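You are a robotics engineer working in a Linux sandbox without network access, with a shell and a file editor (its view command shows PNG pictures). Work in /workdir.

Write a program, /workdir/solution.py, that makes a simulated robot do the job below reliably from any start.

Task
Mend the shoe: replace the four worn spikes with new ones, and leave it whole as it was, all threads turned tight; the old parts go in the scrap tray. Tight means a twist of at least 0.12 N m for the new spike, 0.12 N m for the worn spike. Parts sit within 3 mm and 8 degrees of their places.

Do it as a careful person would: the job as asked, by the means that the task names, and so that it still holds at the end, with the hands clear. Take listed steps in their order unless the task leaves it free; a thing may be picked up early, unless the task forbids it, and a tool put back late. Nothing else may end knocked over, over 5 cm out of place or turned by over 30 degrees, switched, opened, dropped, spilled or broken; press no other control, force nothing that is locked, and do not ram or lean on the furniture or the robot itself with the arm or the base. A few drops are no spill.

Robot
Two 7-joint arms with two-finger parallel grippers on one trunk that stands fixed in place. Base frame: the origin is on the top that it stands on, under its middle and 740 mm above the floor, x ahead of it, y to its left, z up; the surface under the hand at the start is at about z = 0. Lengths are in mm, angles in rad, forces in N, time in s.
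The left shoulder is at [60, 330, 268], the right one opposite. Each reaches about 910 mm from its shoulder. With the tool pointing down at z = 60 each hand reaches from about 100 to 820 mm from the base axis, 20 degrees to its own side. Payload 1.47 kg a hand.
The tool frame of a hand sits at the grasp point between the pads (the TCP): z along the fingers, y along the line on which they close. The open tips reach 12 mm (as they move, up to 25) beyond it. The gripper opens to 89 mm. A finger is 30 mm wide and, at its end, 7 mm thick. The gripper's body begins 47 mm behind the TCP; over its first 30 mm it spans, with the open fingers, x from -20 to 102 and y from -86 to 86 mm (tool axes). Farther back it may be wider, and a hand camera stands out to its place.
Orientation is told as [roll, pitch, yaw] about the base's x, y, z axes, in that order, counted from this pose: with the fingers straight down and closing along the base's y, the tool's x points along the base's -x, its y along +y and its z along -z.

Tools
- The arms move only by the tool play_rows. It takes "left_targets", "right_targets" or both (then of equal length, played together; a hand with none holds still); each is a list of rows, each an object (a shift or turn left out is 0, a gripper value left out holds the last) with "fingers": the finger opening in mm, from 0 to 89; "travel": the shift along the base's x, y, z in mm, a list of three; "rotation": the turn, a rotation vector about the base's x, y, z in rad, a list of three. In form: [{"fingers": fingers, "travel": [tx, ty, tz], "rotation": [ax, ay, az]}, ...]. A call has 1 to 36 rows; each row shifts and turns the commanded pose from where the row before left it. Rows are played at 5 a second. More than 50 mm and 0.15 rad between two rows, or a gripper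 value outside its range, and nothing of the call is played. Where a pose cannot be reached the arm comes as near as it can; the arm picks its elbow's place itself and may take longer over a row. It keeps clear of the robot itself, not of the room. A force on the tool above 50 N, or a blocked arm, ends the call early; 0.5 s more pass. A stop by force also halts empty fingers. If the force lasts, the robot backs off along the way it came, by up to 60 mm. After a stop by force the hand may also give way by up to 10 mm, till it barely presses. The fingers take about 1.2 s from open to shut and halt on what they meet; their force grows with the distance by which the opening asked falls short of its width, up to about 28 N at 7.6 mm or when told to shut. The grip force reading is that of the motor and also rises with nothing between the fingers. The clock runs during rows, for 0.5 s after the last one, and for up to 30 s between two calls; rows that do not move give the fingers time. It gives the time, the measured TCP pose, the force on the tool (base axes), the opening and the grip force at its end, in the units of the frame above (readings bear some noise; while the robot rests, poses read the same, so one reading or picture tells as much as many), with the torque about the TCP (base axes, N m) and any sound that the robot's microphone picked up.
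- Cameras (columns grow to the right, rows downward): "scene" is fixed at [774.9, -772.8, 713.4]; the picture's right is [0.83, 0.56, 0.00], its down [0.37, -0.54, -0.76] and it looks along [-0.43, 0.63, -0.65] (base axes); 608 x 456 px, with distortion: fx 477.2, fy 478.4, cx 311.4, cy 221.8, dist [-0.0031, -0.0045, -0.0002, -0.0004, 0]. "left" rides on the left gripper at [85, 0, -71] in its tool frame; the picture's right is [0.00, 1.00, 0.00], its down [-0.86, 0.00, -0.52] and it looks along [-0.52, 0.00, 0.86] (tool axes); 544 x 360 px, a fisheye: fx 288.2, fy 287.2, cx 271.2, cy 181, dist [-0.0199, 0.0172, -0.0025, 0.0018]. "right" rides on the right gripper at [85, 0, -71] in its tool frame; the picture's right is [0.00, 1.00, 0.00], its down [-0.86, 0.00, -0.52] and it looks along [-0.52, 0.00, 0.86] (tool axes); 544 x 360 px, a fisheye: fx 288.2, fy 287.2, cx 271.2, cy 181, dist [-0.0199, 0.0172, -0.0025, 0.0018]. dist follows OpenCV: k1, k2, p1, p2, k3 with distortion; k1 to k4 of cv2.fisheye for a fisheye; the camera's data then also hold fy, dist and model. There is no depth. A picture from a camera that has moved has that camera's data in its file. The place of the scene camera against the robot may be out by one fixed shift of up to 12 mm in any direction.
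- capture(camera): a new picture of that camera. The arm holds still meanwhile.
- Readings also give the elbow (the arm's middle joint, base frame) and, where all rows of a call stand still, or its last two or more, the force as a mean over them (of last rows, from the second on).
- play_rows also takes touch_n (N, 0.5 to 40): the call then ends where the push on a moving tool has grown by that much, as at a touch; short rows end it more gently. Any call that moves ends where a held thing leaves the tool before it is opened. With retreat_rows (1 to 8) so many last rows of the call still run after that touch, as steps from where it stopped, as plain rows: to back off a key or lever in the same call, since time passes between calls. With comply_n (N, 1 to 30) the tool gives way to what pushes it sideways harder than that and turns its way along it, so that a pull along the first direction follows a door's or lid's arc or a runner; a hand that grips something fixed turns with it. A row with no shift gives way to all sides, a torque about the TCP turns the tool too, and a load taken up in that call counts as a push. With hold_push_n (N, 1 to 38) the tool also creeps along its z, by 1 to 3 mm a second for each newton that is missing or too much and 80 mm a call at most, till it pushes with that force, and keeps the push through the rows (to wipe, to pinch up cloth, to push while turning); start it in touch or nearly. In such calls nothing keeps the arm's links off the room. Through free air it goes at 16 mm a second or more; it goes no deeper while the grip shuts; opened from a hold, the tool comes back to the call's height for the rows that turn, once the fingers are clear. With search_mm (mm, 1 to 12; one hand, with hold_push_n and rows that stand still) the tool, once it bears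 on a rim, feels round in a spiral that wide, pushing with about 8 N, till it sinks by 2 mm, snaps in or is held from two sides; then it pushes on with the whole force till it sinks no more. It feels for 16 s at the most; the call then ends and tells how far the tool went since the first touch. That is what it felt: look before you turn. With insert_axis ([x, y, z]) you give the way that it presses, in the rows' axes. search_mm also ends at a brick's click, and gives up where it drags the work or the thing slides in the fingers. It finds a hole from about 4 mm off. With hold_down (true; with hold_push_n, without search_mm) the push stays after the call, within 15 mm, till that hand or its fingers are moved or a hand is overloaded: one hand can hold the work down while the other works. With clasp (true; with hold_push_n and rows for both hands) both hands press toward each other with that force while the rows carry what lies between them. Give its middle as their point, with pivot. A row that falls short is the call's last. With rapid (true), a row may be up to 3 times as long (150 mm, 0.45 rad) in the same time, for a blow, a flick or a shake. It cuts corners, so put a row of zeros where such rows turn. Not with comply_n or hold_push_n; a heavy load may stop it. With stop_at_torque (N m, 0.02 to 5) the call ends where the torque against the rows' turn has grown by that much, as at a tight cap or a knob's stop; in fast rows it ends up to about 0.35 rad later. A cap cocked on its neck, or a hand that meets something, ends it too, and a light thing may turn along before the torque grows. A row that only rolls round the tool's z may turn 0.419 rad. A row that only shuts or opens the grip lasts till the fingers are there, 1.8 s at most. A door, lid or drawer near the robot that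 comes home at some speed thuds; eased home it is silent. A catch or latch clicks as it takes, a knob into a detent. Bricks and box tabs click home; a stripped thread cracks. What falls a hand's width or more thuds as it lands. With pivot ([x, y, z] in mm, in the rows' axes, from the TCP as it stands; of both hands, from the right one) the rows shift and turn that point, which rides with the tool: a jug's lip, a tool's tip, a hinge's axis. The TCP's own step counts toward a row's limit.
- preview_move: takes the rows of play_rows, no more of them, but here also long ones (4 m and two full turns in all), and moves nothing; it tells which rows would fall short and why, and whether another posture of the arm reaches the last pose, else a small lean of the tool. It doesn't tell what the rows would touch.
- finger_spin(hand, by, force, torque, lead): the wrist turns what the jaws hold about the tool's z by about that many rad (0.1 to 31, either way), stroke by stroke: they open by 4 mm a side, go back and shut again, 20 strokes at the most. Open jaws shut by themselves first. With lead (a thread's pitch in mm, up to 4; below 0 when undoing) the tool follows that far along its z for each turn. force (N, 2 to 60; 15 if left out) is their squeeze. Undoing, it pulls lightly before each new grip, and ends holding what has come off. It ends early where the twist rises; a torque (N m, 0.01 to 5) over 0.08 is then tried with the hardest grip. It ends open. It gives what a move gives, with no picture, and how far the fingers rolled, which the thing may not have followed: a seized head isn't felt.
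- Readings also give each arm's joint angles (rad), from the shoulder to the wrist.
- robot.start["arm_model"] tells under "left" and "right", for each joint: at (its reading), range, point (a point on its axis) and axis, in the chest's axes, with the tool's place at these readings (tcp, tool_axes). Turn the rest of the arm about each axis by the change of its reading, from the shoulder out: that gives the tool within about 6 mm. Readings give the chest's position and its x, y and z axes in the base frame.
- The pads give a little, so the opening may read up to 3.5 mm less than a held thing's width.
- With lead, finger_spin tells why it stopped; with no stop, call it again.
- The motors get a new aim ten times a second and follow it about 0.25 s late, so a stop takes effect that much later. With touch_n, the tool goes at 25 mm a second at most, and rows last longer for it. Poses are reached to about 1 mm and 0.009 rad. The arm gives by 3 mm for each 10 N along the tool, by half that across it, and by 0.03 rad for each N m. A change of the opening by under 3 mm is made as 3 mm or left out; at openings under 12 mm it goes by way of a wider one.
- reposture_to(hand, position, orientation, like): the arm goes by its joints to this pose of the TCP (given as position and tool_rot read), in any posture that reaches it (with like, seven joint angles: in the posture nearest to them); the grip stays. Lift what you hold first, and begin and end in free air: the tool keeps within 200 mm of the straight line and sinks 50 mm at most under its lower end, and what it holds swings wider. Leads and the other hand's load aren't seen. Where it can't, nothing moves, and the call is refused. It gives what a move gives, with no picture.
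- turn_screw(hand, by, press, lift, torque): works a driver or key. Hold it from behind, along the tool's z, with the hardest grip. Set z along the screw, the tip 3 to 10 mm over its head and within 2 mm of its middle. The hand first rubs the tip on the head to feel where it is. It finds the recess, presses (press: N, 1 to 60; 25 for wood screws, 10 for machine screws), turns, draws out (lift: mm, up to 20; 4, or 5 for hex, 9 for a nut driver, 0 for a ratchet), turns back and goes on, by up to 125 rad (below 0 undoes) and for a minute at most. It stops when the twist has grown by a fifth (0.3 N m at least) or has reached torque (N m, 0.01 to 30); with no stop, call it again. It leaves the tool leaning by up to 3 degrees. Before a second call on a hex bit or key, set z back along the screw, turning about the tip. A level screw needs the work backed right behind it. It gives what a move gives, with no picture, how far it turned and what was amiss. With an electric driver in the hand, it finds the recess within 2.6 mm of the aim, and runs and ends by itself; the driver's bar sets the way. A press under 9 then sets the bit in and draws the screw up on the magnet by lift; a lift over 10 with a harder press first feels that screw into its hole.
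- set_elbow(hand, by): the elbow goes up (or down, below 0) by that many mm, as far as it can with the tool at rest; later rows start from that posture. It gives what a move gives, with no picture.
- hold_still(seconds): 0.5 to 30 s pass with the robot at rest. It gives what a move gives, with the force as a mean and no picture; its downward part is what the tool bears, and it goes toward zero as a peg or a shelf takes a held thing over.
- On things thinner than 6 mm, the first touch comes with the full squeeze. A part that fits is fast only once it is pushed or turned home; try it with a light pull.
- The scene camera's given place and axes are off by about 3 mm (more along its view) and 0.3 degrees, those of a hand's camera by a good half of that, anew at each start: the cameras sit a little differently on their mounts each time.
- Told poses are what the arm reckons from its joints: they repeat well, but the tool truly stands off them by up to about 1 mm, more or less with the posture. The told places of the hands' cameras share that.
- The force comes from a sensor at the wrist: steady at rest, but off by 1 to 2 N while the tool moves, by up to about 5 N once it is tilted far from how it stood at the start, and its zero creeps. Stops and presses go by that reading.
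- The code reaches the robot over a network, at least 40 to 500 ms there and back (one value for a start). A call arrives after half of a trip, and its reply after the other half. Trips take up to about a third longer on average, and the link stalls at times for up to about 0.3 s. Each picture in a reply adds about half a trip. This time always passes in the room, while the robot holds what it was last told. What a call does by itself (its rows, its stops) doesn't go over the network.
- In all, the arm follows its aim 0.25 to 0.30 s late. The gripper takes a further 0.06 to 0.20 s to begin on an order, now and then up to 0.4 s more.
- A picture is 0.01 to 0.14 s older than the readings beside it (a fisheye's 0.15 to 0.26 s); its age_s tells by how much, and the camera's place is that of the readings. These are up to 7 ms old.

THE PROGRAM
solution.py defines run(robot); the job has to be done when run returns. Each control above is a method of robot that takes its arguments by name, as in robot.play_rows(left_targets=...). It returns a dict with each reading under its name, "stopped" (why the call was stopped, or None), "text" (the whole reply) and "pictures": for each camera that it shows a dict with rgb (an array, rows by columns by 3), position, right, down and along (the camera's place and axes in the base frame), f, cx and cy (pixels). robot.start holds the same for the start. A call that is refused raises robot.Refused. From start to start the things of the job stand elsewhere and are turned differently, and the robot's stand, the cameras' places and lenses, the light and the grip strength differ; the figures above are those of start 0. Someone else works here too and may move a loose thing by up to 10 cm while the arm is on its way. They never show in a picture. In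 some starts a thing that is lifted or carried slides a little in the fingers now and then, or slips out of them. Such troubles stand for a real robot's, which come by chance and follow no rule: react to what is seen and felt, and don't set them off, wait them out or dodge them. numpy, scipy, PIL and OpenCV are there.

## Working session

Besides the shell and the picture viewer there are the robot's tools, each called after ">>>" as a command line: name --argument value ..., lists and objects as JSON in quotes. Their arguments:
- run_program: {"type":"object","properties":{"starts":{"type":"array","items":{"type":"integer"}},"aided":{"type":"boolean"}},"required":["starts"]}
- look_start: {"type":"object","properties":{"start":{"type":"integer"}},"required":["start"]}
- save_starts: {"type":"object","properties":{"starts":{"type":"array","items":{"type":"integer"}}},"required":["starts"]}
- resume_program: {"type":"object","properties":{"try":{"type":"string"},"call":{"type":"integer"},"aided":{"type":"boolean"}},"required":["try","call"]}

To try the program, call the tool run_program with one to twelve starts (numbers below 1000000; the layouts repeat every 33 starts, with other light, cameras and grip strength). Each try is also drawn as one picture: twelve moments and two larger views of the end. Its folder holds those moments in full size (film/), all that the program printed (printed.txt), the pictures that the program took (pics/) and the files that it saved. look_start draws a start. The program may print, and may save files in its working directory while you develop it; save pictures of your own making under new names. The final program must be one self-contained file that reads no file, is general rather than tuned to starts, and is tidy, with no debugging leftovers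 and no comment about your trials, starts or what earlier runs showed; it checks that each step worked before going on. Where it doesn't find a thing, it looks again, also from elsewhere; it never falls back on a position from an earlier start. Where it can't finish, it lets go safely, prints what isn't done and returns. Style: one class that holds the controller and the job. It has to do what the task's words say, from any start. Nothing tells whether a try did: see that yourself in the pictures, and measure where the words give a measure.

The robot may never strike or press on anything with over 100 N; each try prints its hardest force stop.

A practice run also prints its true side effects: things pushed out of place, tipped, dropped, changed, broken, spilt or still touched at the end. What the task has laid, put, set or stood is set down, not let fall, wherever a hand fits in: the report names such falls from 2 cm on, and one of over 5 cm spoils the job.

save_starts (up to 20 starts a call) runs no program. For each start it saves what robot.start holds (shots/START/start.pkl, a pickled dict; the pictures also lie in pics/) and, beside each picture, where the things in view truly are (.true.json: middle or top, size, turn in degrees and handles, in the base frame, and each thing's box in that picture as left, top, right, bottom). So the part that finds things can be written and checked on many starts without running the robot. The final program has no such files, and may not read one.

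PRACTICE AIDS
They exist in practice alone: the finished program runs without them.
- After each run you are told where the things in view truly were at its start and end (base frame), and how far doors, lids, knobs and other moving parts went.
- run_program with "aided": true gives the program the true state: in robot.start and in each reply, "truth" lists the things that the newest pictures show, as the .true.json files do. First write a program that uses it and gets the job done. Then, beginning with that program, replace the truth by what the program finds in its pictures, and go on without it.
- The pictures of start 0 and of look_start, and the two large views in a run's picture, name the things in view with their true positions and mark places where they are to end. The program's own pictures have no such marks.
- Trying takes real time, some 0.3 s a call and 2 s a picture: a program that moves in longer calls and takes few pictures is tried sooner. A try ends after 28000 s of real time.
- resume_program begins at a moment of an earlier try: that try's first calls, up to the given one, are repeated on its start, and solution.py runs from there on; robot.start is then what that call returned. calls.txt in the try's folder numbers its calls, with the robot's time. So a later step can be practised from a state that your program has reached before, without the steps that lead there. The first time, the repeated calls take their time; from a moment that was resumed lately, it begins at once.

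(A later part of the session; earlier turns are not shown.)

View /workdir/runs/033_start121/film.png

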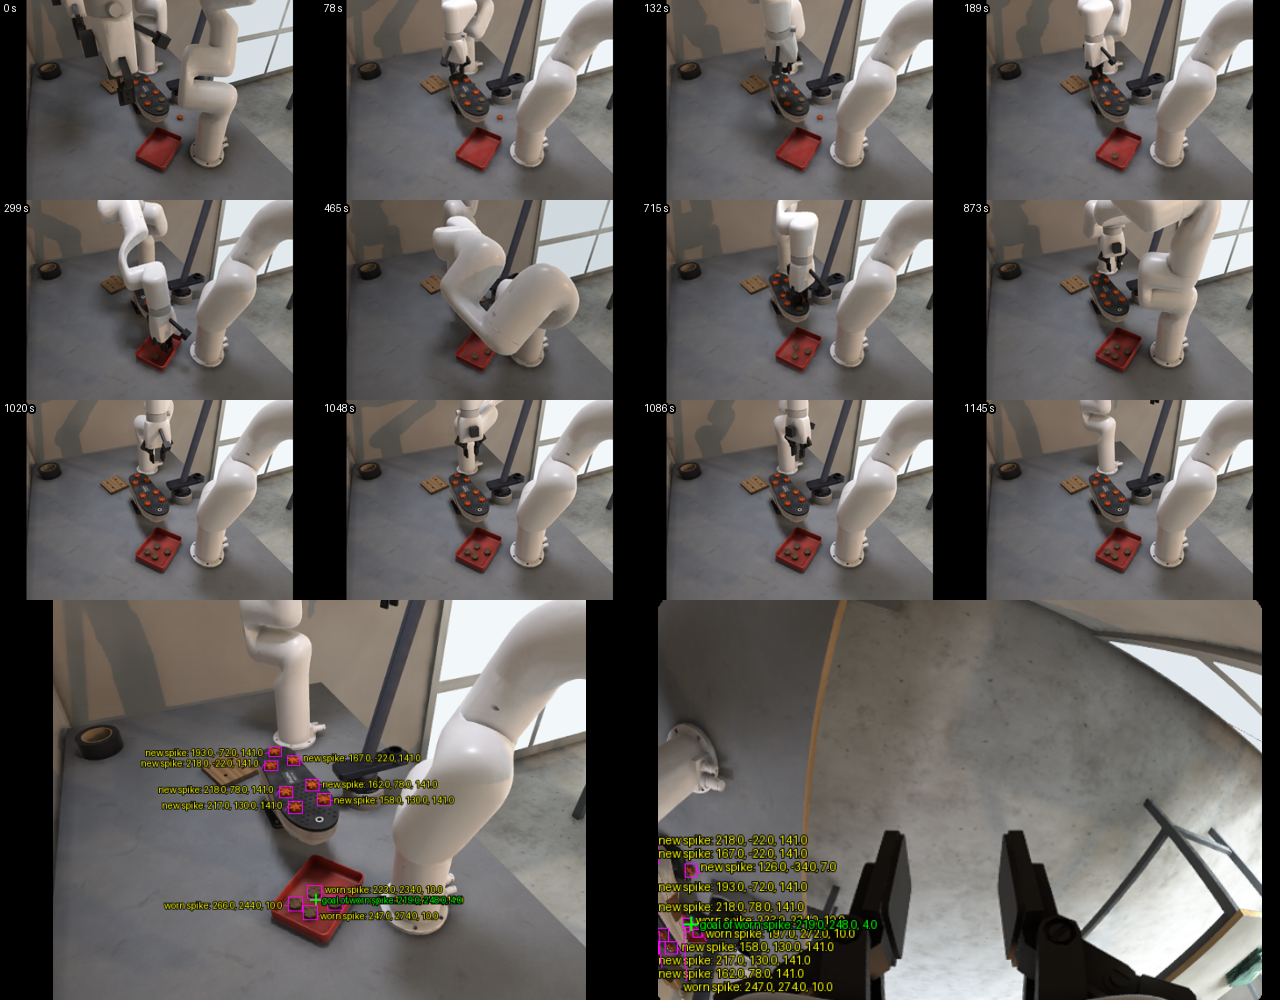

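```bash
cd /workdir && cat src/c_class.py
```

```text
class Cobbler:
    """The controller and the job."""

    def __init__(self, robot):
        self.robot, self.readings = robot, robot.start
        self.troubles = (RuntimeError, ValueError, robot.Refused)
        self.arms = {hand: model_arm(robot.start, hand) for hand in HANDS}
        self.hand_balls = hand_balls(OPEN)
        self.random = np.random.default_rng(0)
        self.hand = None            # the hand at work; the other one is parked
        self.parking = {}           # hand -> joint angles
        self.trail = {hand: [] for hand in HANDS}  # the postures through which each arm has travelled
        self.knocks = 0             # each one makes the arms keep farther off things on their way
        self.upward = False         # whether the tool comes from straight above, or else along the fingers
        self.held = None            # the spike in the hand: its kind and its pose in the tool frame
        self.shoe = None            # pose of the shoe
        self.sightings = []         # of spikes in their sockets, to place the shoe and the cameras
        self.corrections = {camera: np.eye(4) for camera in ("scene", *HANDS)}
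        self.seen = {}              # socket -> what the pictures last showed in it
        self.state = {}             # socket -> "sound", "worn", "empty", "started", "amiss" or "tight"
        self.worn = []              # the sockets that held worn spikes
        self.able = {}              # socket -> the hands that can work on it
        self.boxes = {"tray": None, "block": None}
        self.box_patches = {"tray": [], "block": []}  # the best views of each where it now stands
        self.loose = {"new": [], "worn": []}
        self.scrapped = []          # where worn spikes lie in the tray
        self.target = None          # where the spike lies that the hand is after
        self.last_place = None      # where a spike last left the hand
        self.turned = Counter()     # socket -> how far its new spike has been screwed in
        self.tries, self.failures = Counter(), Counter()  # by the step's name
        self.checked = False        # whether the work has been looked over since the last step
        self.missed = []            # places where a spike was not got
        self.variety = 0.05         # scatter on the prices, so that a step that failed is tried another way

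    # ------------------------------------------------------------------------------------------ the room

    def joints(self, hand):
        return np.array(self.readings[hand + "_joint angles"])

    def tool(self, hand=None):
        hand = hand or self.hand
        turn = Rotation.from_euler("xyz", self.readings[hand + "_tool_rot"]).as_rotvec()
        return pose_at(self.readings[hand + "_position"], turn) @ FINGERS_DOWN

    def grip_width(self):
        return self.readings[self.hand + "_grip_width"]

    def sockets(self, *states):
        return [socket for socket, state in self.state.items() if state in states]

    def socket_at(self, socket, height=SEATED):
        return carry(self.shoe, (*SOCKETS[socket], height))

    def box_solid(self, kind, top=None):
        length, width, height = TRAY_SIZE if kind == "tray" else BLOCK_SIZE
        if self.boxes[kind] is None:
            return np.empty((0, 8))
        return placed([(0, 0, 0, length / 2, width / 2, 0, 0, top or height)], self.boxes[kind])

    def solids(self):
        """All that the arms have to stay off, but for the bench, the mast and each other."""
        solids = [STAND + (0, 0, 0, 0, 0, 11, 0, 11),  # the robot itself keeps that far from it
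                  [(*arm.shoulder[:2], 0, 0, 0, 64, 0, 14) for arm in self.arms.values()],
                  placed([*SHOE, *FOOT_PLATE, *KEEP_OUT], self.shoe), self.box_solid("block"),
                  placed([(x, y, 0, 0, 0, SPIKE_RADIUS, SOLE, SEATED + 7) for x, y in SOCKETS], self.shoe),
                  self.box_solid("tray", TRAY_FLOOR)]
        if self.boxes["tray"] is not None:
            length, width, height = TRAY_SIZE[0] / 2 - 3, TRAY_SIZE[1] / 2 - 3, TRAY_SIZE[2]
            walls = [wall for side in (1, -1) for wall in ((side * length, 0, 0, 0, width, 4, 0, height),
                                                           (0, side * width, 0, length, 0, 4, 0, height))]
            solids.append(placed(walls, self.boxes["tray"]))
        solids += [[(x, y, 0, 0, 0, SPIKE_RADIUS, 0, round(z) + 8)] for x, y, z in self.loose["new"]
                   if self.target is None or distance(self.target, (x, y, z)) > 15]
        return np.concatenate(solids)

    def floors(self, point):
        """The heights at which a thing can rest at this spot, from the top down."""
        under = np.concatenate([placed([*SHOE, *FOOT_PLATE], self.shoe), self.box_solid("block"),
                                self.box_solid("tray", TRAY_FLOOR)])
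        return sorted({0.0} | {solid[7] for solid in under if outline_distance(point, solid) < 0}, reverse=True)

    def within_bench(self, points):
        """How far points lie inside the bench's edge."""
        return -outline_distance(points, placed(BENCH, self.shoe)[0])

    def model_fingers(self, opening):
        self.hand_balls = hand_balls(opening)
        for arm in self.arms.values():
            arm.centres[arm.link == 7, :3] = carry(arm.tool, self.hand_balls[:, :3])

    def balls(self, hand, joints):
        arm = self.arms[hand]
        return np.c_[ball_centres(arm, joints[None])[0], arm.radius]

    def other_arm(self, hand):
        """The mast, and the other arm as it will stand while this hand works."""
        other = HANDS[hand == "left"]
        joints = self.parking.get(other) if other == self.hand else None
        return np.concatenate([MAST, self.balls(other, self.joints(other) if joints is None else joints)])

    def spare(self, centres, radius, margin, robot_balls, travelling):
        """The least room that rows of balls have beyond their margins; on the way, margins are wider."""
        room = np.minimum(solid_distance(centres, self.solids()), centres[..., 2] - 28 * travelling) - radius
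        own = ball_distance(centres, robot_balls) - radius
        if travelling:
            return np.minimum(room - np.maximum(margin, 12), own - 37).min(-1)
        return np.minimum((room - margin) * np.where(margin < 4, 6, 1), own - 17).min(-1)

    def hand_spare(self, poses, travelling=False):
        centres = self.hand_balls[:, :3] @ poses[:, :3, :3].swapaxes(1, 2) + poses[:, None, :3, 3]
        posts = [self.balls(hand, self.joints(hand))[self.arms[hand].link == 0] for hand in HANDS]
        return self.spare(centres, *self.hand_balls[:, 3:].T, np.concatenate([MAST, *posts]), travelling)

    def arm_spare(self, hand, joints, travelling=False):
        """Room to spare in rows of postures: from the room, the robot itself and the joints' ends."""
        arm = self.arms[hand]
        centres = ball_centres(arm, joints).astype(np.float32)
        some, (a, b) = arm.link >= 2, arm.pairs
        return np.min([
            self.spare(centres[:, some], arm.radius[some], arm.margin[some], self.other_arm(hand), travelling),
            (distance(centres[:, a], centres[:, b]) - arm.gaps).min(1),
            120 * (np.minimum(joints - arm.limits[0], arm.limits[1] - joints).min(1) - 0.12),
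            60 * (elbow_rise(arm, joints) + 0.1),
            950 - centres[..., 2].max(1)], axis=0)

    def link_room(self, joints):
        """How far the working arm's links, whose touch the wrist can't feel, are from all else."""
        arm = self.arms[self.hand]
        some = (arm.link >= 2) & (arm.link <= 6)
        centres = ball_centres(arm, joints)[:, some]
        room = np.min([solid_distance(centres, self.solids()), centres[..., 2],
                       ball_distance(centres, self.other_arm(self.hand)) - 3], axis=0)
        return (room - arm.radius[some]).min(1)

    # ------------------------------------------------------------------------------------------ planning

    def plan(self, options, hands, approach=True):
        """Postures for the options, cheapest first; hands maps hands to prices.

        An option has a tool pose and a price, and may list the poses that the tool then goes through.
        With approach, the tool has to come to its pose out of free air, along the fingers or from above.
        """
        if not options:
            return []
        spare = self.hand_spare(np.array([option.pose for option in options]), not approach)
        extras = crowding(spare) + self.variety * self.random.random(len(spare))
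        options = [amended(option, upward=upward, price=option.price + extra + 0.3 * upward)
                   for option, room, extra in zip(options, spare, extras) if room >= 0
                   for upward in (False, True) if not upward or approach and option.pose[2, 2] > -0.95]
        options.sort(key=lambda option: option.price)
        plans = []
        for first in range(0, len(options), 24):
            batch = options[first:first + 24]
            for hand, extra in hands.items():
                extra += 1.5 * (hand != self.hand)
                if not plans or min(plan.price for plan in plans) > batch[0].price + extra + 1.0:
                    plans += [amended(batch[row], hand=hand, entry=entry, price=batch[row].price + extra + price)
                              for row, entry, price in zip(*self.postures(hand, batch, approach))]
        return sorted(plans, key=lambda plan: plan.price)

    def postures(self, hand, options, approach):
        """Indices of the options that suit the hand, the postures in free air to start from, and their prices."""
        arm, present = self.arms[hand], self.joints(hand)
        paths = np.array([[option.pose, *getattr(option, "then", ())] for option in options])
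        poses, upward = paths[:, 0], np.array([option.upward for option in options])
        seeds = seed_postures(arm, poses, present)
        index = np.repeat(np.arange(len(poses)), seeds.shape[1])
        seeds = seeds.reshape(-1, 7) + self.random.normal(0, 0.2 * self.variety, (len(index), 7))
        joints, reached = reach(arm, seeds, poses[index], 22)
        index, joints = index[reached], wrapped(joints[reached])
        twins = wrapped(joints * (1, -1, 1, 1, 1, 1, 1) + (np.pi, 0, np.pi, 0, 0, 0, 0))  # the shoulder turned over
        nearer = joint_way(present, twins) < joint_way(present, joints)
        index, joints = np.append(index, index[nearer]), np.concatenate([joints, twins[nearer]])
        kept = np.all((joints > arm.limits[0]) & (joints < arm.limits[1]), axis=1)
        if not kept.any():
            return (), (), ()
        index, joints = index[kept], joints[kept]
        spare = self.arm_spare(hand, joints, not approach)

        def follow(joints, rows, goals):
            moved, reached = reach(arm, joints[rows], goals, 2)
            smooth = np.abs(moved - joints[rows])[:, :6].max(1) < 0.2
            spare[rows] = np.minimum(spare[rows], np.where(reached & smooth, self.arm_spare(hand, moved), -1))
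            joints[rows] = moved

        onward = joints.copy()
        for step in range(1, paths.shape[1]):
            rows = np.flatnonzero(spare >= 0)
            if len(rows):
                follow(onward, rows, paths[index[rows], step])
        confined = np.full(len(index), approach)
        for back in range(20, 221, 20):
            rows = np.flatnonzero((spare >= 0) & confined)
            if len(rows):
                follow(joints, rows, drawn_back(poses[index[rows]], back, upward[index[rows]]))
                if back >= HOVER:
                    confined[rows] = self.arm_spare(hand, joints[rows], True) < (6 if back < 140 else 0)
        kept = (spare >= 0) & ~confined
        return index[kept], joints[kept], crowding(spare[kept]) + 0.3 * joint_way(present, joints[kept])

    def route(self, goal, wanted, low):
        """Postures through which the working arm gets to the goal with the wanted room to spare, or None.

        Trees of free moves grow from both ends till they meet; near a tight end less room will do.
        With low, the tool stays low over the bench, where a spike that slips out can be found again.
        """
        hand, arm = self.hand, self.arms[self.hand]
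        effort = 1 if wanted > 5 else 3

        def spare(postures):
            room = self.arm_spare(hand, postures, True)
            if low:
                places = tool_poses(arm, postures)[:, :3, 3]
                room = np.min([room, 350 - places[:, 2], self.within_bench(places) - 50], axis=0)
            return room

        ends = np.array([self.joints(hand), goal])
        at_ends = spare(ends) - 2

        def advance(a, b):
            """b if the move is free, else the last roomy posture on the way."""
            way = np.linspace(a, b, int(np.abs(b - a) @ LEVERS / 25) + 2)
            needed = np.minimum(wanted, (at_ends + 0.06 * np.abs(way[:, None] - ends) @ LEVERS).min(1))
            best = a
            for part in np.array_split(np.arange(len(way)), len(way) // 24 + 1):
                for index, surplus in zip(part, spare(way[part]) - needed[part]):
                    if surplus < 0:
                        return best
                    best = way[index] if surplus > 4 else best
            return b

        def grow(tree, toward):
            chain = tree[np.argmin(joint_way(np.array([chain[-1] for chain in tree]), toward))]
            tree.append(chain + [advance(chain[-1], toward)])
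            return tree[-1]

        def aims():
            yield goal
            for posture in self.trail[hand][::-1][:4 * effort ** 2]:
                yield from (posture, posture)
            for spread in (0.25, 0.5, 0.8, 1.2, 0.5, 1.2) * effort:
                some = ends[0] + self.random.uniform(-0.2, 1.2, (500, 1)) * (goal - ends[0])
                some = np.clip(some + self.random.normal(0, spread, some.shape), *arm.limits)
                yield from some[spare(some) > wanted + 8][:50]

        trees = [[ends[0]]], [[ends[1]]]
        for turn, aim in enumerate(aims()):
            one = grow(trees[turn % 2], aim)
            other = grow(trees[1 - turn % 2], one[-1])
            if other[-1] is one[-1]:
                chain, stops = other + one[::-1] if turn % 2 else one + other[::-1], []
                while len(chain) > 1:
                    skip = next(k for k in range(len(chain) - 1, 0, -1)
                                if k == 1 or advance(chain[0], chain[k]) is chain[k])
                    chain = chain[skip:]
                    stops.append(chain[0])
                return stops
        return None

    # -------------------------------------------------------------------------------------------- moving

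    def take_readings(self, readings):
        self.readings = readings
        if self.held and self.grip_width() < 17:
            self.held, self.last_place = None, self.tool()[:3, 3] * (1, 1, 0) + STEM_END * UP
            raise RuntimeError("the spike has slipped out of the fingers")

    def play(self, rows, all_the_way=True, **feel):
        """Play rows; tells whether they ended on the touch or twist asked for, and raises on any other stop."""
        if rows[-1].get("fingers"):
            self.held = None
        self.take_readings(self.robot.play_rows(**{self.hand + "_targets": rows}, **feel))
        stopped = self.readings["stopped"]
        if stopped and not feel.keys() & {"touch_n", "stop_at_torque", "search_mm"}:
            raise RuntimeError(stopped)
        if all_the_way and "out of reach" in self.readings["text"]:
            raise RuntimeError("the arm fell short")
        return bool(stopped)

    def rows_to(self, goal, step):
        shift, turn = difference(goal, self.tool())
        count = int(max(np.linalg.norm(shift) / step, np.linalg.norm(turn) / 0.14)) + 1
        return [{"travel": (shift / count).tolist(), "rotation": (turn / count).tolist()}] * count

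    def move(self, goal, exact=False):
        """Warily straight to a pose, unless that would swing the arm into something."""
        rows = self.rows_to(goal, 10)
        pose, track = self.tool(), [self.joints(self.hand)[None]]
        for row in rows:
            pose = pose_at(pose[:3, 3] + row["travel"], row["rotation"]) @ shifted(pose, -pose[:3, 3])
            track.append(reach(self.arms[self.hand], track[-1], pose[None], 2)[0])
        room = self.link_room(np.concatenate(track))
        if room.min() < min(7, room[0] - 1):
            raise RuntimeError("the arm has no room for a move")
        if self.play(rows, touch_n=WARY):
            raise RuntimeError("the hand met something on its way")
        if exact and distance(self.tool()[:3, 3], goal[:3, 3]) > 1.1:
            self.play(self.rows_to(goal, 10))

    def feel_toward(self, goal, expected, force=3.0):
        """Slowly to a pose; tells whether the tool met something first.

        A touch that comes farther from the pose than expected counts only if it comes again at the same place.
        """
        left = np.inf
        while self.play(self.rows_to(goal, 1.5), touch_n=force):
            before, left = left, distance(self.tool()[:3, 3], goal[:3, 3])
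            if left <= expected or left > before - 0.8:
                return True
        return False

    def twist(self, angle, per_row, **feel):
        """Turn the tool about the vertical, rising or sinking with the thread."""
        count = int(np.ceil(abs(angle) / per_row))
        row = {"rotation": [0, 0, angle / count], "travel": [0, 0, angle / count * PITCH / (2 * np.pi)]}
        return self.play([row] * count, **feel)

    def shut(self):
        self.play([{"fingers": 0}])
        if not 20 < self.grip_width() < 29:
            raise RuntimeError("the fingers didn't close on a spike's rim")

    def release(self):
        self.model_fingers(OPEN)
        self.play([{"fingers": OPEN}])

    def backed(self, pose, distance):
        return drawn_back(pose, distance, self.upward)

    def withdraw(self):
        """Draw the tool back into free air, the way it came; let go of a spike that won't come along."""
        start, joints, way = self.tool(), self.joints(self.hand)[None], 0
        while way < 220 and self.arm_spare(self.hand, joints, True)[0] < 6:
            joints, reached = reach(self.arms[self.hand], joints, self.backed(start, way + 20)[None], 3)
            if not reached[0] or way >= 20 and self.link_room(joints)[0] < 7:
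                break
            if way >= HOVER and self.hand_spare(self.backed(start, way + 20)[None])[0] < 0:
                break
            way += 20
        for _ in range(2 if way else 0):  # the first stop may only be the end of a push
            if not self.play(self.rows_to(self.backed(start, way), 10), all_the_way=False, touch_n=WARY):
                return
        if way and self.held and distance(self.tool()[:3, 3], start[:3, 3]) < 8:
            self.last_place = (self.tool() @ self.held.inside)[:3, 3]
            self.release()
            raise RuntimeError("the spike is stuck")

    def reposture(self, posture):
        pose = tool_poses(self.arms[self.hand], posture[None])[0]
        angles = Rotation.from_matrix((pose @ FINGERS_DOWN)[:3, :3]).as_euler("xyz")
        self.take_readings(self.robot.reposture_to(hand=self.hand, position=pose[:3, 3].tolist(),
                                                   orientation=angles.tolist(), like=posture.tolist()))
        return self.readings["stopped"]

    def swing(self, goal):
        """By the joints to a posture, in legs that keep the tool near a straight line; tells whether it got there."""
        arm = self.arms[self.hand]
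        legs = [(self.joints(self.hand), goal)]
        while legs:
            start, end = legs.pop()
            way = tool_poses(arm, np.linspace(start, end, 15))[:, :3, 3]
            bulge, sag = distance(way, np.linspace(way[0], way[-1], 15)).max(), way[[0, -1], 2].min() - way[:, 2].min()
            if bulge > 110 or sag > 25:
                legs += [((start + end) / 2, end), (start, (start + end) / 2)]
                continue
            try:
                stopped = self.reposture(end)
            except self.robot.Refused:
                return False
            if stopped:
                self.knocks += 1
                self.reposture(start)
                raise RuntimeError(stopped)
            if distance(*ball_centres(arm, np.array([self.joints(self.hand), end]))).max() > 45:
                return False
        return True

    def travel(self, goals):
        """Take the working arm to the first of some postures to which there is a way; returns its index."""
        distinct = []
        for index, goal in enumerate(goals):
            apart = 0.4 * len(distinct) ** 1.5
            if len(distinct) < 5 and all(joint_way(goals[other], goal) > apart for other in distinct):
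                distinct.append(index)
        rooms = sorted({12 + 30 * min(self.knocks, 2), 12, 2}, reverse=True)
        for low, wanted, index in product((True, False) if self.held else (False,), rooms, distinct):
            stops = self.route(goals[index], wanted, low)
            if stops is not None and all(self.swing(stop) for stop in stops):
                self.trail[self.hand] += stops
                return index
        raise RuntimeError("there is no free way for the arm")

    def choose_hand(self, plans):
        """Change to the hand of the best plan, and keep the plans for that hand."""
        if not plans:
            raise RuntimeError("no hand can get there")
        if plans[0].hand != self.hand:
            self.park()
            self.hand = plans[0].hand
        return [plan for plan in plans if plan.hand == self.hand]

    def go(self, plans):
        """Take up the best plan that can be reached: bring the arm to where its approach begins."""
        plans = self.choose_hand(plans)
        plan = plans[self.travel([plan.entry for plan in plans])]
        self.upward = plan.upward
        return plan

    def park(self):
        """Fold the working arm outward, away from the shoe and from the other arm, as far as the room allows."""
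        hand, present = self.hand, self.joints(self.hand)
        arm, other = self.arms[hand], self.arms[HANDS[hand == "left"]]
        base, lean, upper, elbow = self.random.uniform((-2.7, -0.7, -1.0, 1.2), (0.8, 0.6, 1.0, 2.6), (2000, 4)).T
        postures = np.transpose([base, lean, upper, elbow, 0 * base, np.clip(np.pi - elbow - lean, 0.5, 2.2),
                                 0 * base + np.clip(present[6], -2.5, 2.5)])
        spare = self.arm_spare(hand, postures, True)
        postures, spare = postures[spare > 8], spare[spare > 8]
        centres = ball_centres(arm, postures)
        busy = np.concatenate([carry(self.shoe, [(x, 0, 0) for x in (-350, -150, 50, 200)]), [other.shoulder]])
        nearness = np.maximum(0, 1 - distance(centres[:, :, None, :2], busy[:, :2]).min(2) / 550)
        sockets = carry(self.shoe, np.c_[SOCKETS, np.zeros(len(SOCKETS))])
        beside = (distance(centres[:, :, None, :2], sockets[:, :2]).min(2) - arm.radius)[:, arm.link > 0].min(1)
        prices = (25 * (nearness ** 2).mean(1) + 30 * crowding(beside / 3) + 0.45 * joint_way(present, postures)
                  + crowding(spare / 3) / 2
                  + np.maximum(0, 300 - tool_poses(arm, postures)[:, 2, 3]) / 50)
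        usual = [self.parking[hand]] if hand in self.parking else []  # the other hand's plans count on it
        self.travel(usual + list(postures[np.argsort(prices)]))
        self.parking[hand] = self.joints(hand)

    def free_hands(self):
        return {self.hand: 0} if self.held else dict.fromkeys(HANDS, 0)
```

```bash
cd /workdir && cat src/a_geometry.py
```

```text
"""Replace the worn spikes of a shoe that stands sole up on a cobbler's last.

Lengths are in mm and angles in rad. A pose is a 4 x 4 matrix in the robot's base frame unless
its name says otherwise. A step that goes wrong raises RuntimeError; the job then backs off,
looks again and takes up whatever is left to do.
"""
import time
from collections import Counter
from functools import partial
from itertools import combinations, permutations, product
from types import SimpleNamespace as Record

import cv2
import numpy as np
from scipy.optimize import least_squares
from scipy.spatial.transform import Rotation

HANDS = ("left", "right")
UP = np.array([0.0, 0.0, 1.0])
FINGERS_DOWN = np.diag([-1.0, 1.0, -1.0, 1.0])

# The shoe, in its own frame: the origin is on the bench under the heel socket, x points to the heel.
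SOCKETS = np.array([(0, 0), (-50, -25.9), (-50, 25), (-150, -31.1), (-150, 25.2), (-201.8, -34.9),
                    (-201.9, 24.2), (-247.9, -6.8)])
SOLE = 139.0            # height of the treads and of the sockets' mouths
SEATED = 141.0          # height of the middle of a spike that is screwed home
# Solids are upright rounded boxes: x, y, angle, half length, half width, rounding, bottom, top.
SHOE = np.array([(x, y, 0, 0, 0, radius, bottom, SOLE) for x, y, radius, bottom in (
    (-238, -6, 32, 95), (-215, -6, 43, 82), (-185, -4, 51, 70), (-160, -3, 52, 58), (-130, -2, 51, 45),
    (-100, -2, 48, 28), (-70, -1, 46, 10), (-42, -1, 43, 10), (-15, -1, 42, 20))])
FOOT_PLATE = np.array([(-43, 0, 0, 45, 45, 8, 0, 10)])
BENCH = np.array([(-115, 62, 0, 715, 428, 0, -50, 0)])
KEEP_OUT = np.array([(0, 975, 0, 2000, 500, 0, 0, 2000), (1085, 0, 0, 500, 2000, 0, 0, 2000),
                     (-655, 435, 0, 185, 65, 10, 0, 90), (440, 400, 0, 0, 0, 90, 0, 80),
                     (-1450, 0, 0, 500, 2000, 0, 0, 200)])
UNFINISHED = {"worn": "still holds a worn spike", "empty": "is empty", "started": "holds a spike that isn't tight",
              "amiss": "holds a spike that sits badly"}

# The loose things. A spike's frame sits in the middle of its disc, z points from stem to prongs.
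TRAY_SIZE, TRAY_FLOOR = (160, 120, 30), 4.0
BLOCK_SIZE = (120, 110, 16)
SPIKE_RADIUS, STEM_END = 12.5, 7.0
PRONG_TOP = {"new": 7.5, "worn": 5.0}
ROUND_ABOUT = np.array([(0, 0, 0), (13, 0, 0), (-13, 0, 0), (0, 13, 0), (0, -13, 0)])

# Turning and gripping.
PITCH = 3.0             # of the thread
STROKE = 2 * np.pi / 3  # one turn of the wrist; two prongs on, so that the pads meet the same faces
SNUG, TIGHT = 0.10, 0.19  # N m; the job asks for 0.12
LEAST_TURN = 4.5        # a spike that gets tight sooner sits crooked in its thread
OPEN = 36.0             # finger opening round a spike
TIP = 25.0              # how far the fingertips reach beyond the TCP when they hold a spike
BITE = 2.5              # how far they reach beyond the middle of the disc
HOVER = 60.0
PULL = 3.5              # N; a spike that stays put under this pull is held by its thread
GIVE = np.array([0.15, 0.15, 0.3])  # how far the arm gives for each newton, with the fingers down
WARY = 10.0             # N; a push that ends any move in a narrow place
TIPPED = 0.445          # how far a spike leans when it rests on its stem and its rim
PITCHES = np.radians([0, 10, -10, 20, -20, 28, -28, 35, -35, 42, 50, 57])

# The robot: capsules (link, end, end, radius) of the right arm from its shoulder with all joints at
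# zero, balls (x, y, z, radius, margin) of the hand in the tool frame, and the stand between the arms.
ARM_CAPSULES = (
    (0, (0, 0, -235), (0, 0, -120), 48), (0, (-45, 0, -240), (-80, 0, -240), 23),
    (1, (0, 0, -85), (0, 0, -20), 47), (1, (0, -10, 0), (0, 30, 0), 52),
    (2, (0, 75, 0), (0, 75, 105), 52), (2, (0, 38, 108), (0, 0, 110), 50), (2, (0, 0, 150), (0, 0, 200), 47),
    (3, (17, 0, 227), (40, 0, 262), 46), (3, (52, -15, 293), (52, 15, 293), 47),
    (4, (52, -65, 293), (-20, -65, 365), 47), (4, (-22, -32, 367), (-25, 0, 370), 45),
    (4, (-25, 0, 405), (-25, 0, 480), 42), (5, (-25, -18, 510), (-25, -55, 570), 42),
    (5, (-25, -55, 602), (-25, -55, 635), 42), (6, (-25, 0, 635), (-101, 0, 625), 46),
    (6, (-101, 0, 657), (-101, 0, 720), 43))
FINGER_BALLS = np.array([(x, side * y, z, radius, margin) for side in (1, -1) for xs, y, z, radius, margin in (
    ((-11.5, 0, 11.5), 3.5, 20.5, 3.5, 1), ((-11.5, 0, 11.5), 5, 9, 5, 2), ((-7, 7), 5, -5, 9, 3),
    ((0,), 12, -25, 16, 6), ((0,), 28, -38, 12, 6), ((0,), 41, -44, 11, 6)) for x in xs])
GRIPPER_BALLS = np.array([(x, y, z, radius, 6) for x, ys, z, radius in (
    (-10, (-22, 0, 22), -56, 12), (18, (-22, 0, 22), -56, 12), (2, (-35, 35), -60, 17), (3, (-25, 25), -82, 27),
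    (2, (-14, 14), -108, 31), (0, (0,), -135, 37), (0, (0,), -162, 37), (0, (-46, 46), -160, 12),
    (-38, (0,), -92, 19), (-38, (0,), -108, 19), (-48, (-8, 8), -84, 10),
    (87, (0,), -80, 21), (66, (0,), -93, 10), (48, (0,), -104, 10)) for y in ys])
LINK_MARGIN = 14.0
LEVERS = np.array([600, 600, 450, 450, 280, 280, 110])  # how far each joint moves the arm at most, per rad
STAND = np.array([(0, 0, 0, 0, 0, 46, 0, 72), (-24, 0, 0, 76, 15, 20, 68, 106)])
MAST = np.array([(max(-160, (95 - z) / 4), 0, z, 22) for z in range(110, 790, 22)] + [(-125, 0, 825, 110)])
LENS = np.array([85.0, 0.0, -71.0])


# ---------------------------------------------------------------------------------------------- geometry

def pose_at(position=(0, 0, 0), turn=(0, 0, 0)):
    """The pose with this position and this rotation vector."""
    pose = np.eye(4)
    pose[:3, :3] = Rotation.from_rotvec(turn).as_matrix()
    pose[:3, 3] = position
    return pose


def tool_pose(position, yaw, pitch=0.0, roll=0.0):
    """Fingers down, then leant about the closing line (positive lifts the camera) and across it."""
    return pose_at(position, yaw * UP) @ pose_at(turn=(roll, pitch, 0)) @ FINGERS_DOWN


def shifted(pose, shift):
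    return pose_at(shift) @ pose


def drawn_back(poses, distance, upward):
    """Poses drawn back along the fingers or, where upward holds, straight up."""
    poses = np.array(poses)
    poses[..., :3, 3] += distance * np.where(np.asarray(upward)[..., None], UP, -poses[..., :3, 2])
    return poses


def rolled(pose, angle):
    """A tool that points down, turned anticlockwise as seen from above."""
    return pose @ pose_at(turn=-angle * UP)


def carry(pose, points):
    return np.asarray(points, float) @ pose[:3, :3].T + pose[:3, 3]


def unit(vectors):
    return vectors / np.linalg.norm(vectors, axis=-1, keepdims=True)


def distance(a, b):
    return np.linalg.norm(np.asarray(a) - b, axis=-1)


def wrapped(angle):
    return (angle + np.pi) % (2 * np.pi) - np.pi


def direction(angle):
    return np.array([np.cos(angle), np.sin(angle), 0])


def heading(pose):
    return np.arctan2(pose[1, 0], pose[0, 0])


def tilt(pose):
    return np.arccos(np.clip(pose[2, 2], -1, 1))


def difference(goal, pose):
    """Shift and rotation vector, in base axes, from poses to goals."""
    turn = goal[..., :3, :3] @ np.swapaxes(pose[..., :3, :3], -1, -2)
    return goal[..., :3, 3] - pose[..., :3, 3], Rotation.from_matrix(turn).as_rotvec()


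def placed(solids, pose):
    """Solids given in an upright frame, in the base frame."""
    solids = np.array(solids, float)
    solids[:, :2] = solids[:, :2] @ pose[:2, :2].T + pose[:2, 3]
    solids[:, 2] += heading(pose)
    return solids


def outline_distance(points, solid):
    """Signed distance of points from a solid's ground plan."""
    x, y, angle, length, width, rounding = map(float, solid[:6])
    cos, sin = float(np.cos(angle)), float(np.sin(angle))
    dx, dy = points[..., 0] - x, points[..., 1] - y
    u, v = np.abs(cos * dx + sin * dy) - length, np.abs(cos * dy - sin * dx) - width
    return np.sqrt(np.maximum(u, 0) ** 2 + np.maximum(v, 0) ** 2) + np.minimum(np.maximum(u, v), 0) - rounding


def solid_distance(points, solids):
    """Signed distance of points from the nearest solid; only meant for the first 120 mm."""
    flat = np.asarray(points, np.float32).reshape(-1, 3)
    nearest = np.full(len(flat), 120, np.float32)
    for top in set(solids[:, 7]):
        low = np.flatnonzero(flat[:, 2] < top + 120)
        some, best = flat[low], nearest[low]
        for solid in solids[solids[:, 7] == top]:
            side = outline_distance(some, solid)
            end = np.maximum(float(solid[6]) - some[:, 2], some[:, 2] - float(top))
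            outside = np.sqrt(np.maximum(side, 0) ** 2 + np.maximum(end, 0) ** 2)
            best = np.minimum(best, outside + np.minimum(np.maximum(side, end), 0))
        nearest[low] = best
    return nearest.reshape(np.shape(points)[:-1])


def ball_distance(points, balls):
    """Distance of points from the nearest of some balls (x, y, z, radius)."""
    flat, centres = np.asarray(points, np.float32).reshape(-1, 3), balls[:, :3].astype(np.float32)
    squared = (flat ** 2).sum(1)[:, None] + (centres ** 2).sum(1) - 2 * flat @ centres.T
    return (np.sqrt(np.maximum(squared, 0)) - balls[:, 3].astype(np.float32)).min(1).reshape(np.shape(points)[:-1])


# -------------------------------------------------------------------------------------------- kinematics

def hand_balls(opening):
    return np.concatenate([FINGER_BALLS + np.sign(FINGER_BALLS) * (0, opening / 2, 0, 0, 0), GRIPPER_BALLS])


def model_arm(start, hand):
    """The arm's joints as twists, and its body as balls that ride on its links."""
    told = start["arm_model"][hand]
    chest = pose_at(start["chest position"])
    chest[:3, :3] = np.transpose(start["chest axes"])
    points, axes = carry(chest, told["point"]), unit(np.array(told["axis"]) @ chest[:3, :3].T)
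    twists = np.zeros((7, 4, 4))
    twists[:, :3, :3] = np.cross(np.eye(3), axes[:, None])
    twists[:, :3, 3] = np.cross(points, axes)
    tool = pose_at(told["tcp"])
    tool[:3, :3] = np.transpose(told["tool_axes"])
    arm = Record(at=np.array(told["at"]), limits=np.transpose(told["range"]), points=points, axes=axes,
                 twists=twists, squares=twists @ twists, tool=chest @ tool, shoulder=points[0])
    from_zero = np.linalg.inv(link_poses(arm, np.zeros((1, 7)))[0])
    mirror = (1, -1 if hand == "left" else 1, 1)
    balls = [(link, *carry(from_zero[link], arm.shoulder + centre * mirror), radius, LINK_MARGIN)
             for link, a, b, radius in ARM_CAPSULES for centre in np.linspace(a, b, int(distance(a, b) / 40) + 2)]
    balls = np.array(balls + [(7, *carry(arm.tool, ball[:3]), *ball[3:]) for ball in hand_balls(OPEN)])
    arm.link, arm.radius, arm.margin = balls[:, 0].astype(int), balls[:, 4], balls[:, 5]
    arm.centres = np.c_[balls[:, 1:4], np.ones(len(balls))]
    apart = arm.link[:, None] - arm.link
    arm.pairs = np.nonzero((apart >= 3) | (apart >= 2) & (arm.link[:, None] == 7) & (arm.radius[:, None] == 21))
    # With less room than this to its shoulder, the robot swings the forearm away by itself.
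    arm.gaps = arm.radius[arm.pairs[0]] + arm.radius[arm.pairs[1]] + np.where(arm.link[arm.pairs[0]] == 7, 16, 30)
    arm.limits[:, 1] = np.clip(arm.limits[:, 1], -1.85, 1.85)  # farther down, the upper arm nears its own post
    return arm


def link_poses(arm, joints):
    """How each of the eight links is displaced, for rows of joint angles."""
    angles = (joints - arm.at)[:, :, None, None]
    steps = np.eye(4) + np.sin(angles) * arm.twists + (1 - np.cos(angles)) * arm.squares
    links = np.empty((len(joints), 8, 4, 4))
    links[:, 0] = np.eye(4)
    for joint in range(7):
        links[:, joint + 1] = links[:, joint] @ steps[:, joint]
    return links


def tool_poses(arm, joints):
    return link_poses(arm, joints)[:, 7] @ arm.tool


def ball_centres(arm, joints):
    links = link_poses(arm, joints)
    return np.concatenate([links[:, link, :3] @ arm.centres[arm.link == link].T for link in range(8)], 2).swapaxes(1, 2)


def elbow_rise(arm, joints):
    """How well the elbow points upward from the line between shoulder and wrist: 1 at best, below 0 if it hangs."""
    links = link_poses(arm, joints)
    elbow, wrist = (links[:, joint, :3] @ np.append(arm.points[joint], 1) - arm.shoulder for joint in (3, 5))
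    return unit(np.cross(np.cross(wrist, elbow), wrist))[:, 2]


def reach(arm, joints, goals, steps):
    """Least joint motion toward the goals, as the robot itself follows rows; also tells which got there."""
    lever = 200.0
    for step in range(steps + 1):
        links = link_poses(arm, joints)
        tool = links[:, 7] @ arm.tool
        shift, turn = difference(goals, tool)
        error = np.c_[shift, lever * turn]
        if step == steps:
            return joints, np.linalg.norm(error, axis=1) < 1.5
        axes = np.einsum("njab,jb->nja", links[:, :7, :3, :3], arm.axes)
        points = np.einsum("njab,jb->nja", links[:, :7, :3, :3], arm.points) + links[:, :7, :3, 3]
        rates = np.concatenate([np.cross(axes, tool[:, None, :3, 3] - points), lever * axes], 2)
        change = (rates @ np.linalg.solve(rates.swapaxes(1, 2) @ rates + 25 * np.eye(6), error[..., None]))[..., 0]
        joints = joints + change / np.maximum(1, np.abs(change).max(1, keepdims=True) / 0.5)


def seed_postures(arm, goals, present):
    """First guesses for each goal: the present posture, and the elbow up or leaning to either side."""
    toward = goals[:, :3, 3] - 200 * goals[:, :3, 2] - arm.shoulder
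    leans = ((0.7, -0.5, -0.6, -0.4), (1.4, -0.9, -1.1, -0.9), (1.5, 0.7, -1.9, 0.7), (2.2, -1.2, -1.3, -1.2))
    shapes = [(0, 0, 0, 2, 0, 1.2, 0)] + [(side * base, lean, side * upper, 2.1, side * lower, 1.3, 0)
                                          for side in (1, -1) for base, lean, upper, lower in leans]
    seeds = np.repeat([shapes], len(goals), 0)
    seeds[:, :, 0] += np.sign(arm.axes[0, 2]) * np.arctan2(toward[:, 1], toward[:, 0])[:, None]
    return np.concatenate([np.broadcast_to(present, (len(goals), 1, 7)), seeds], 1)
```

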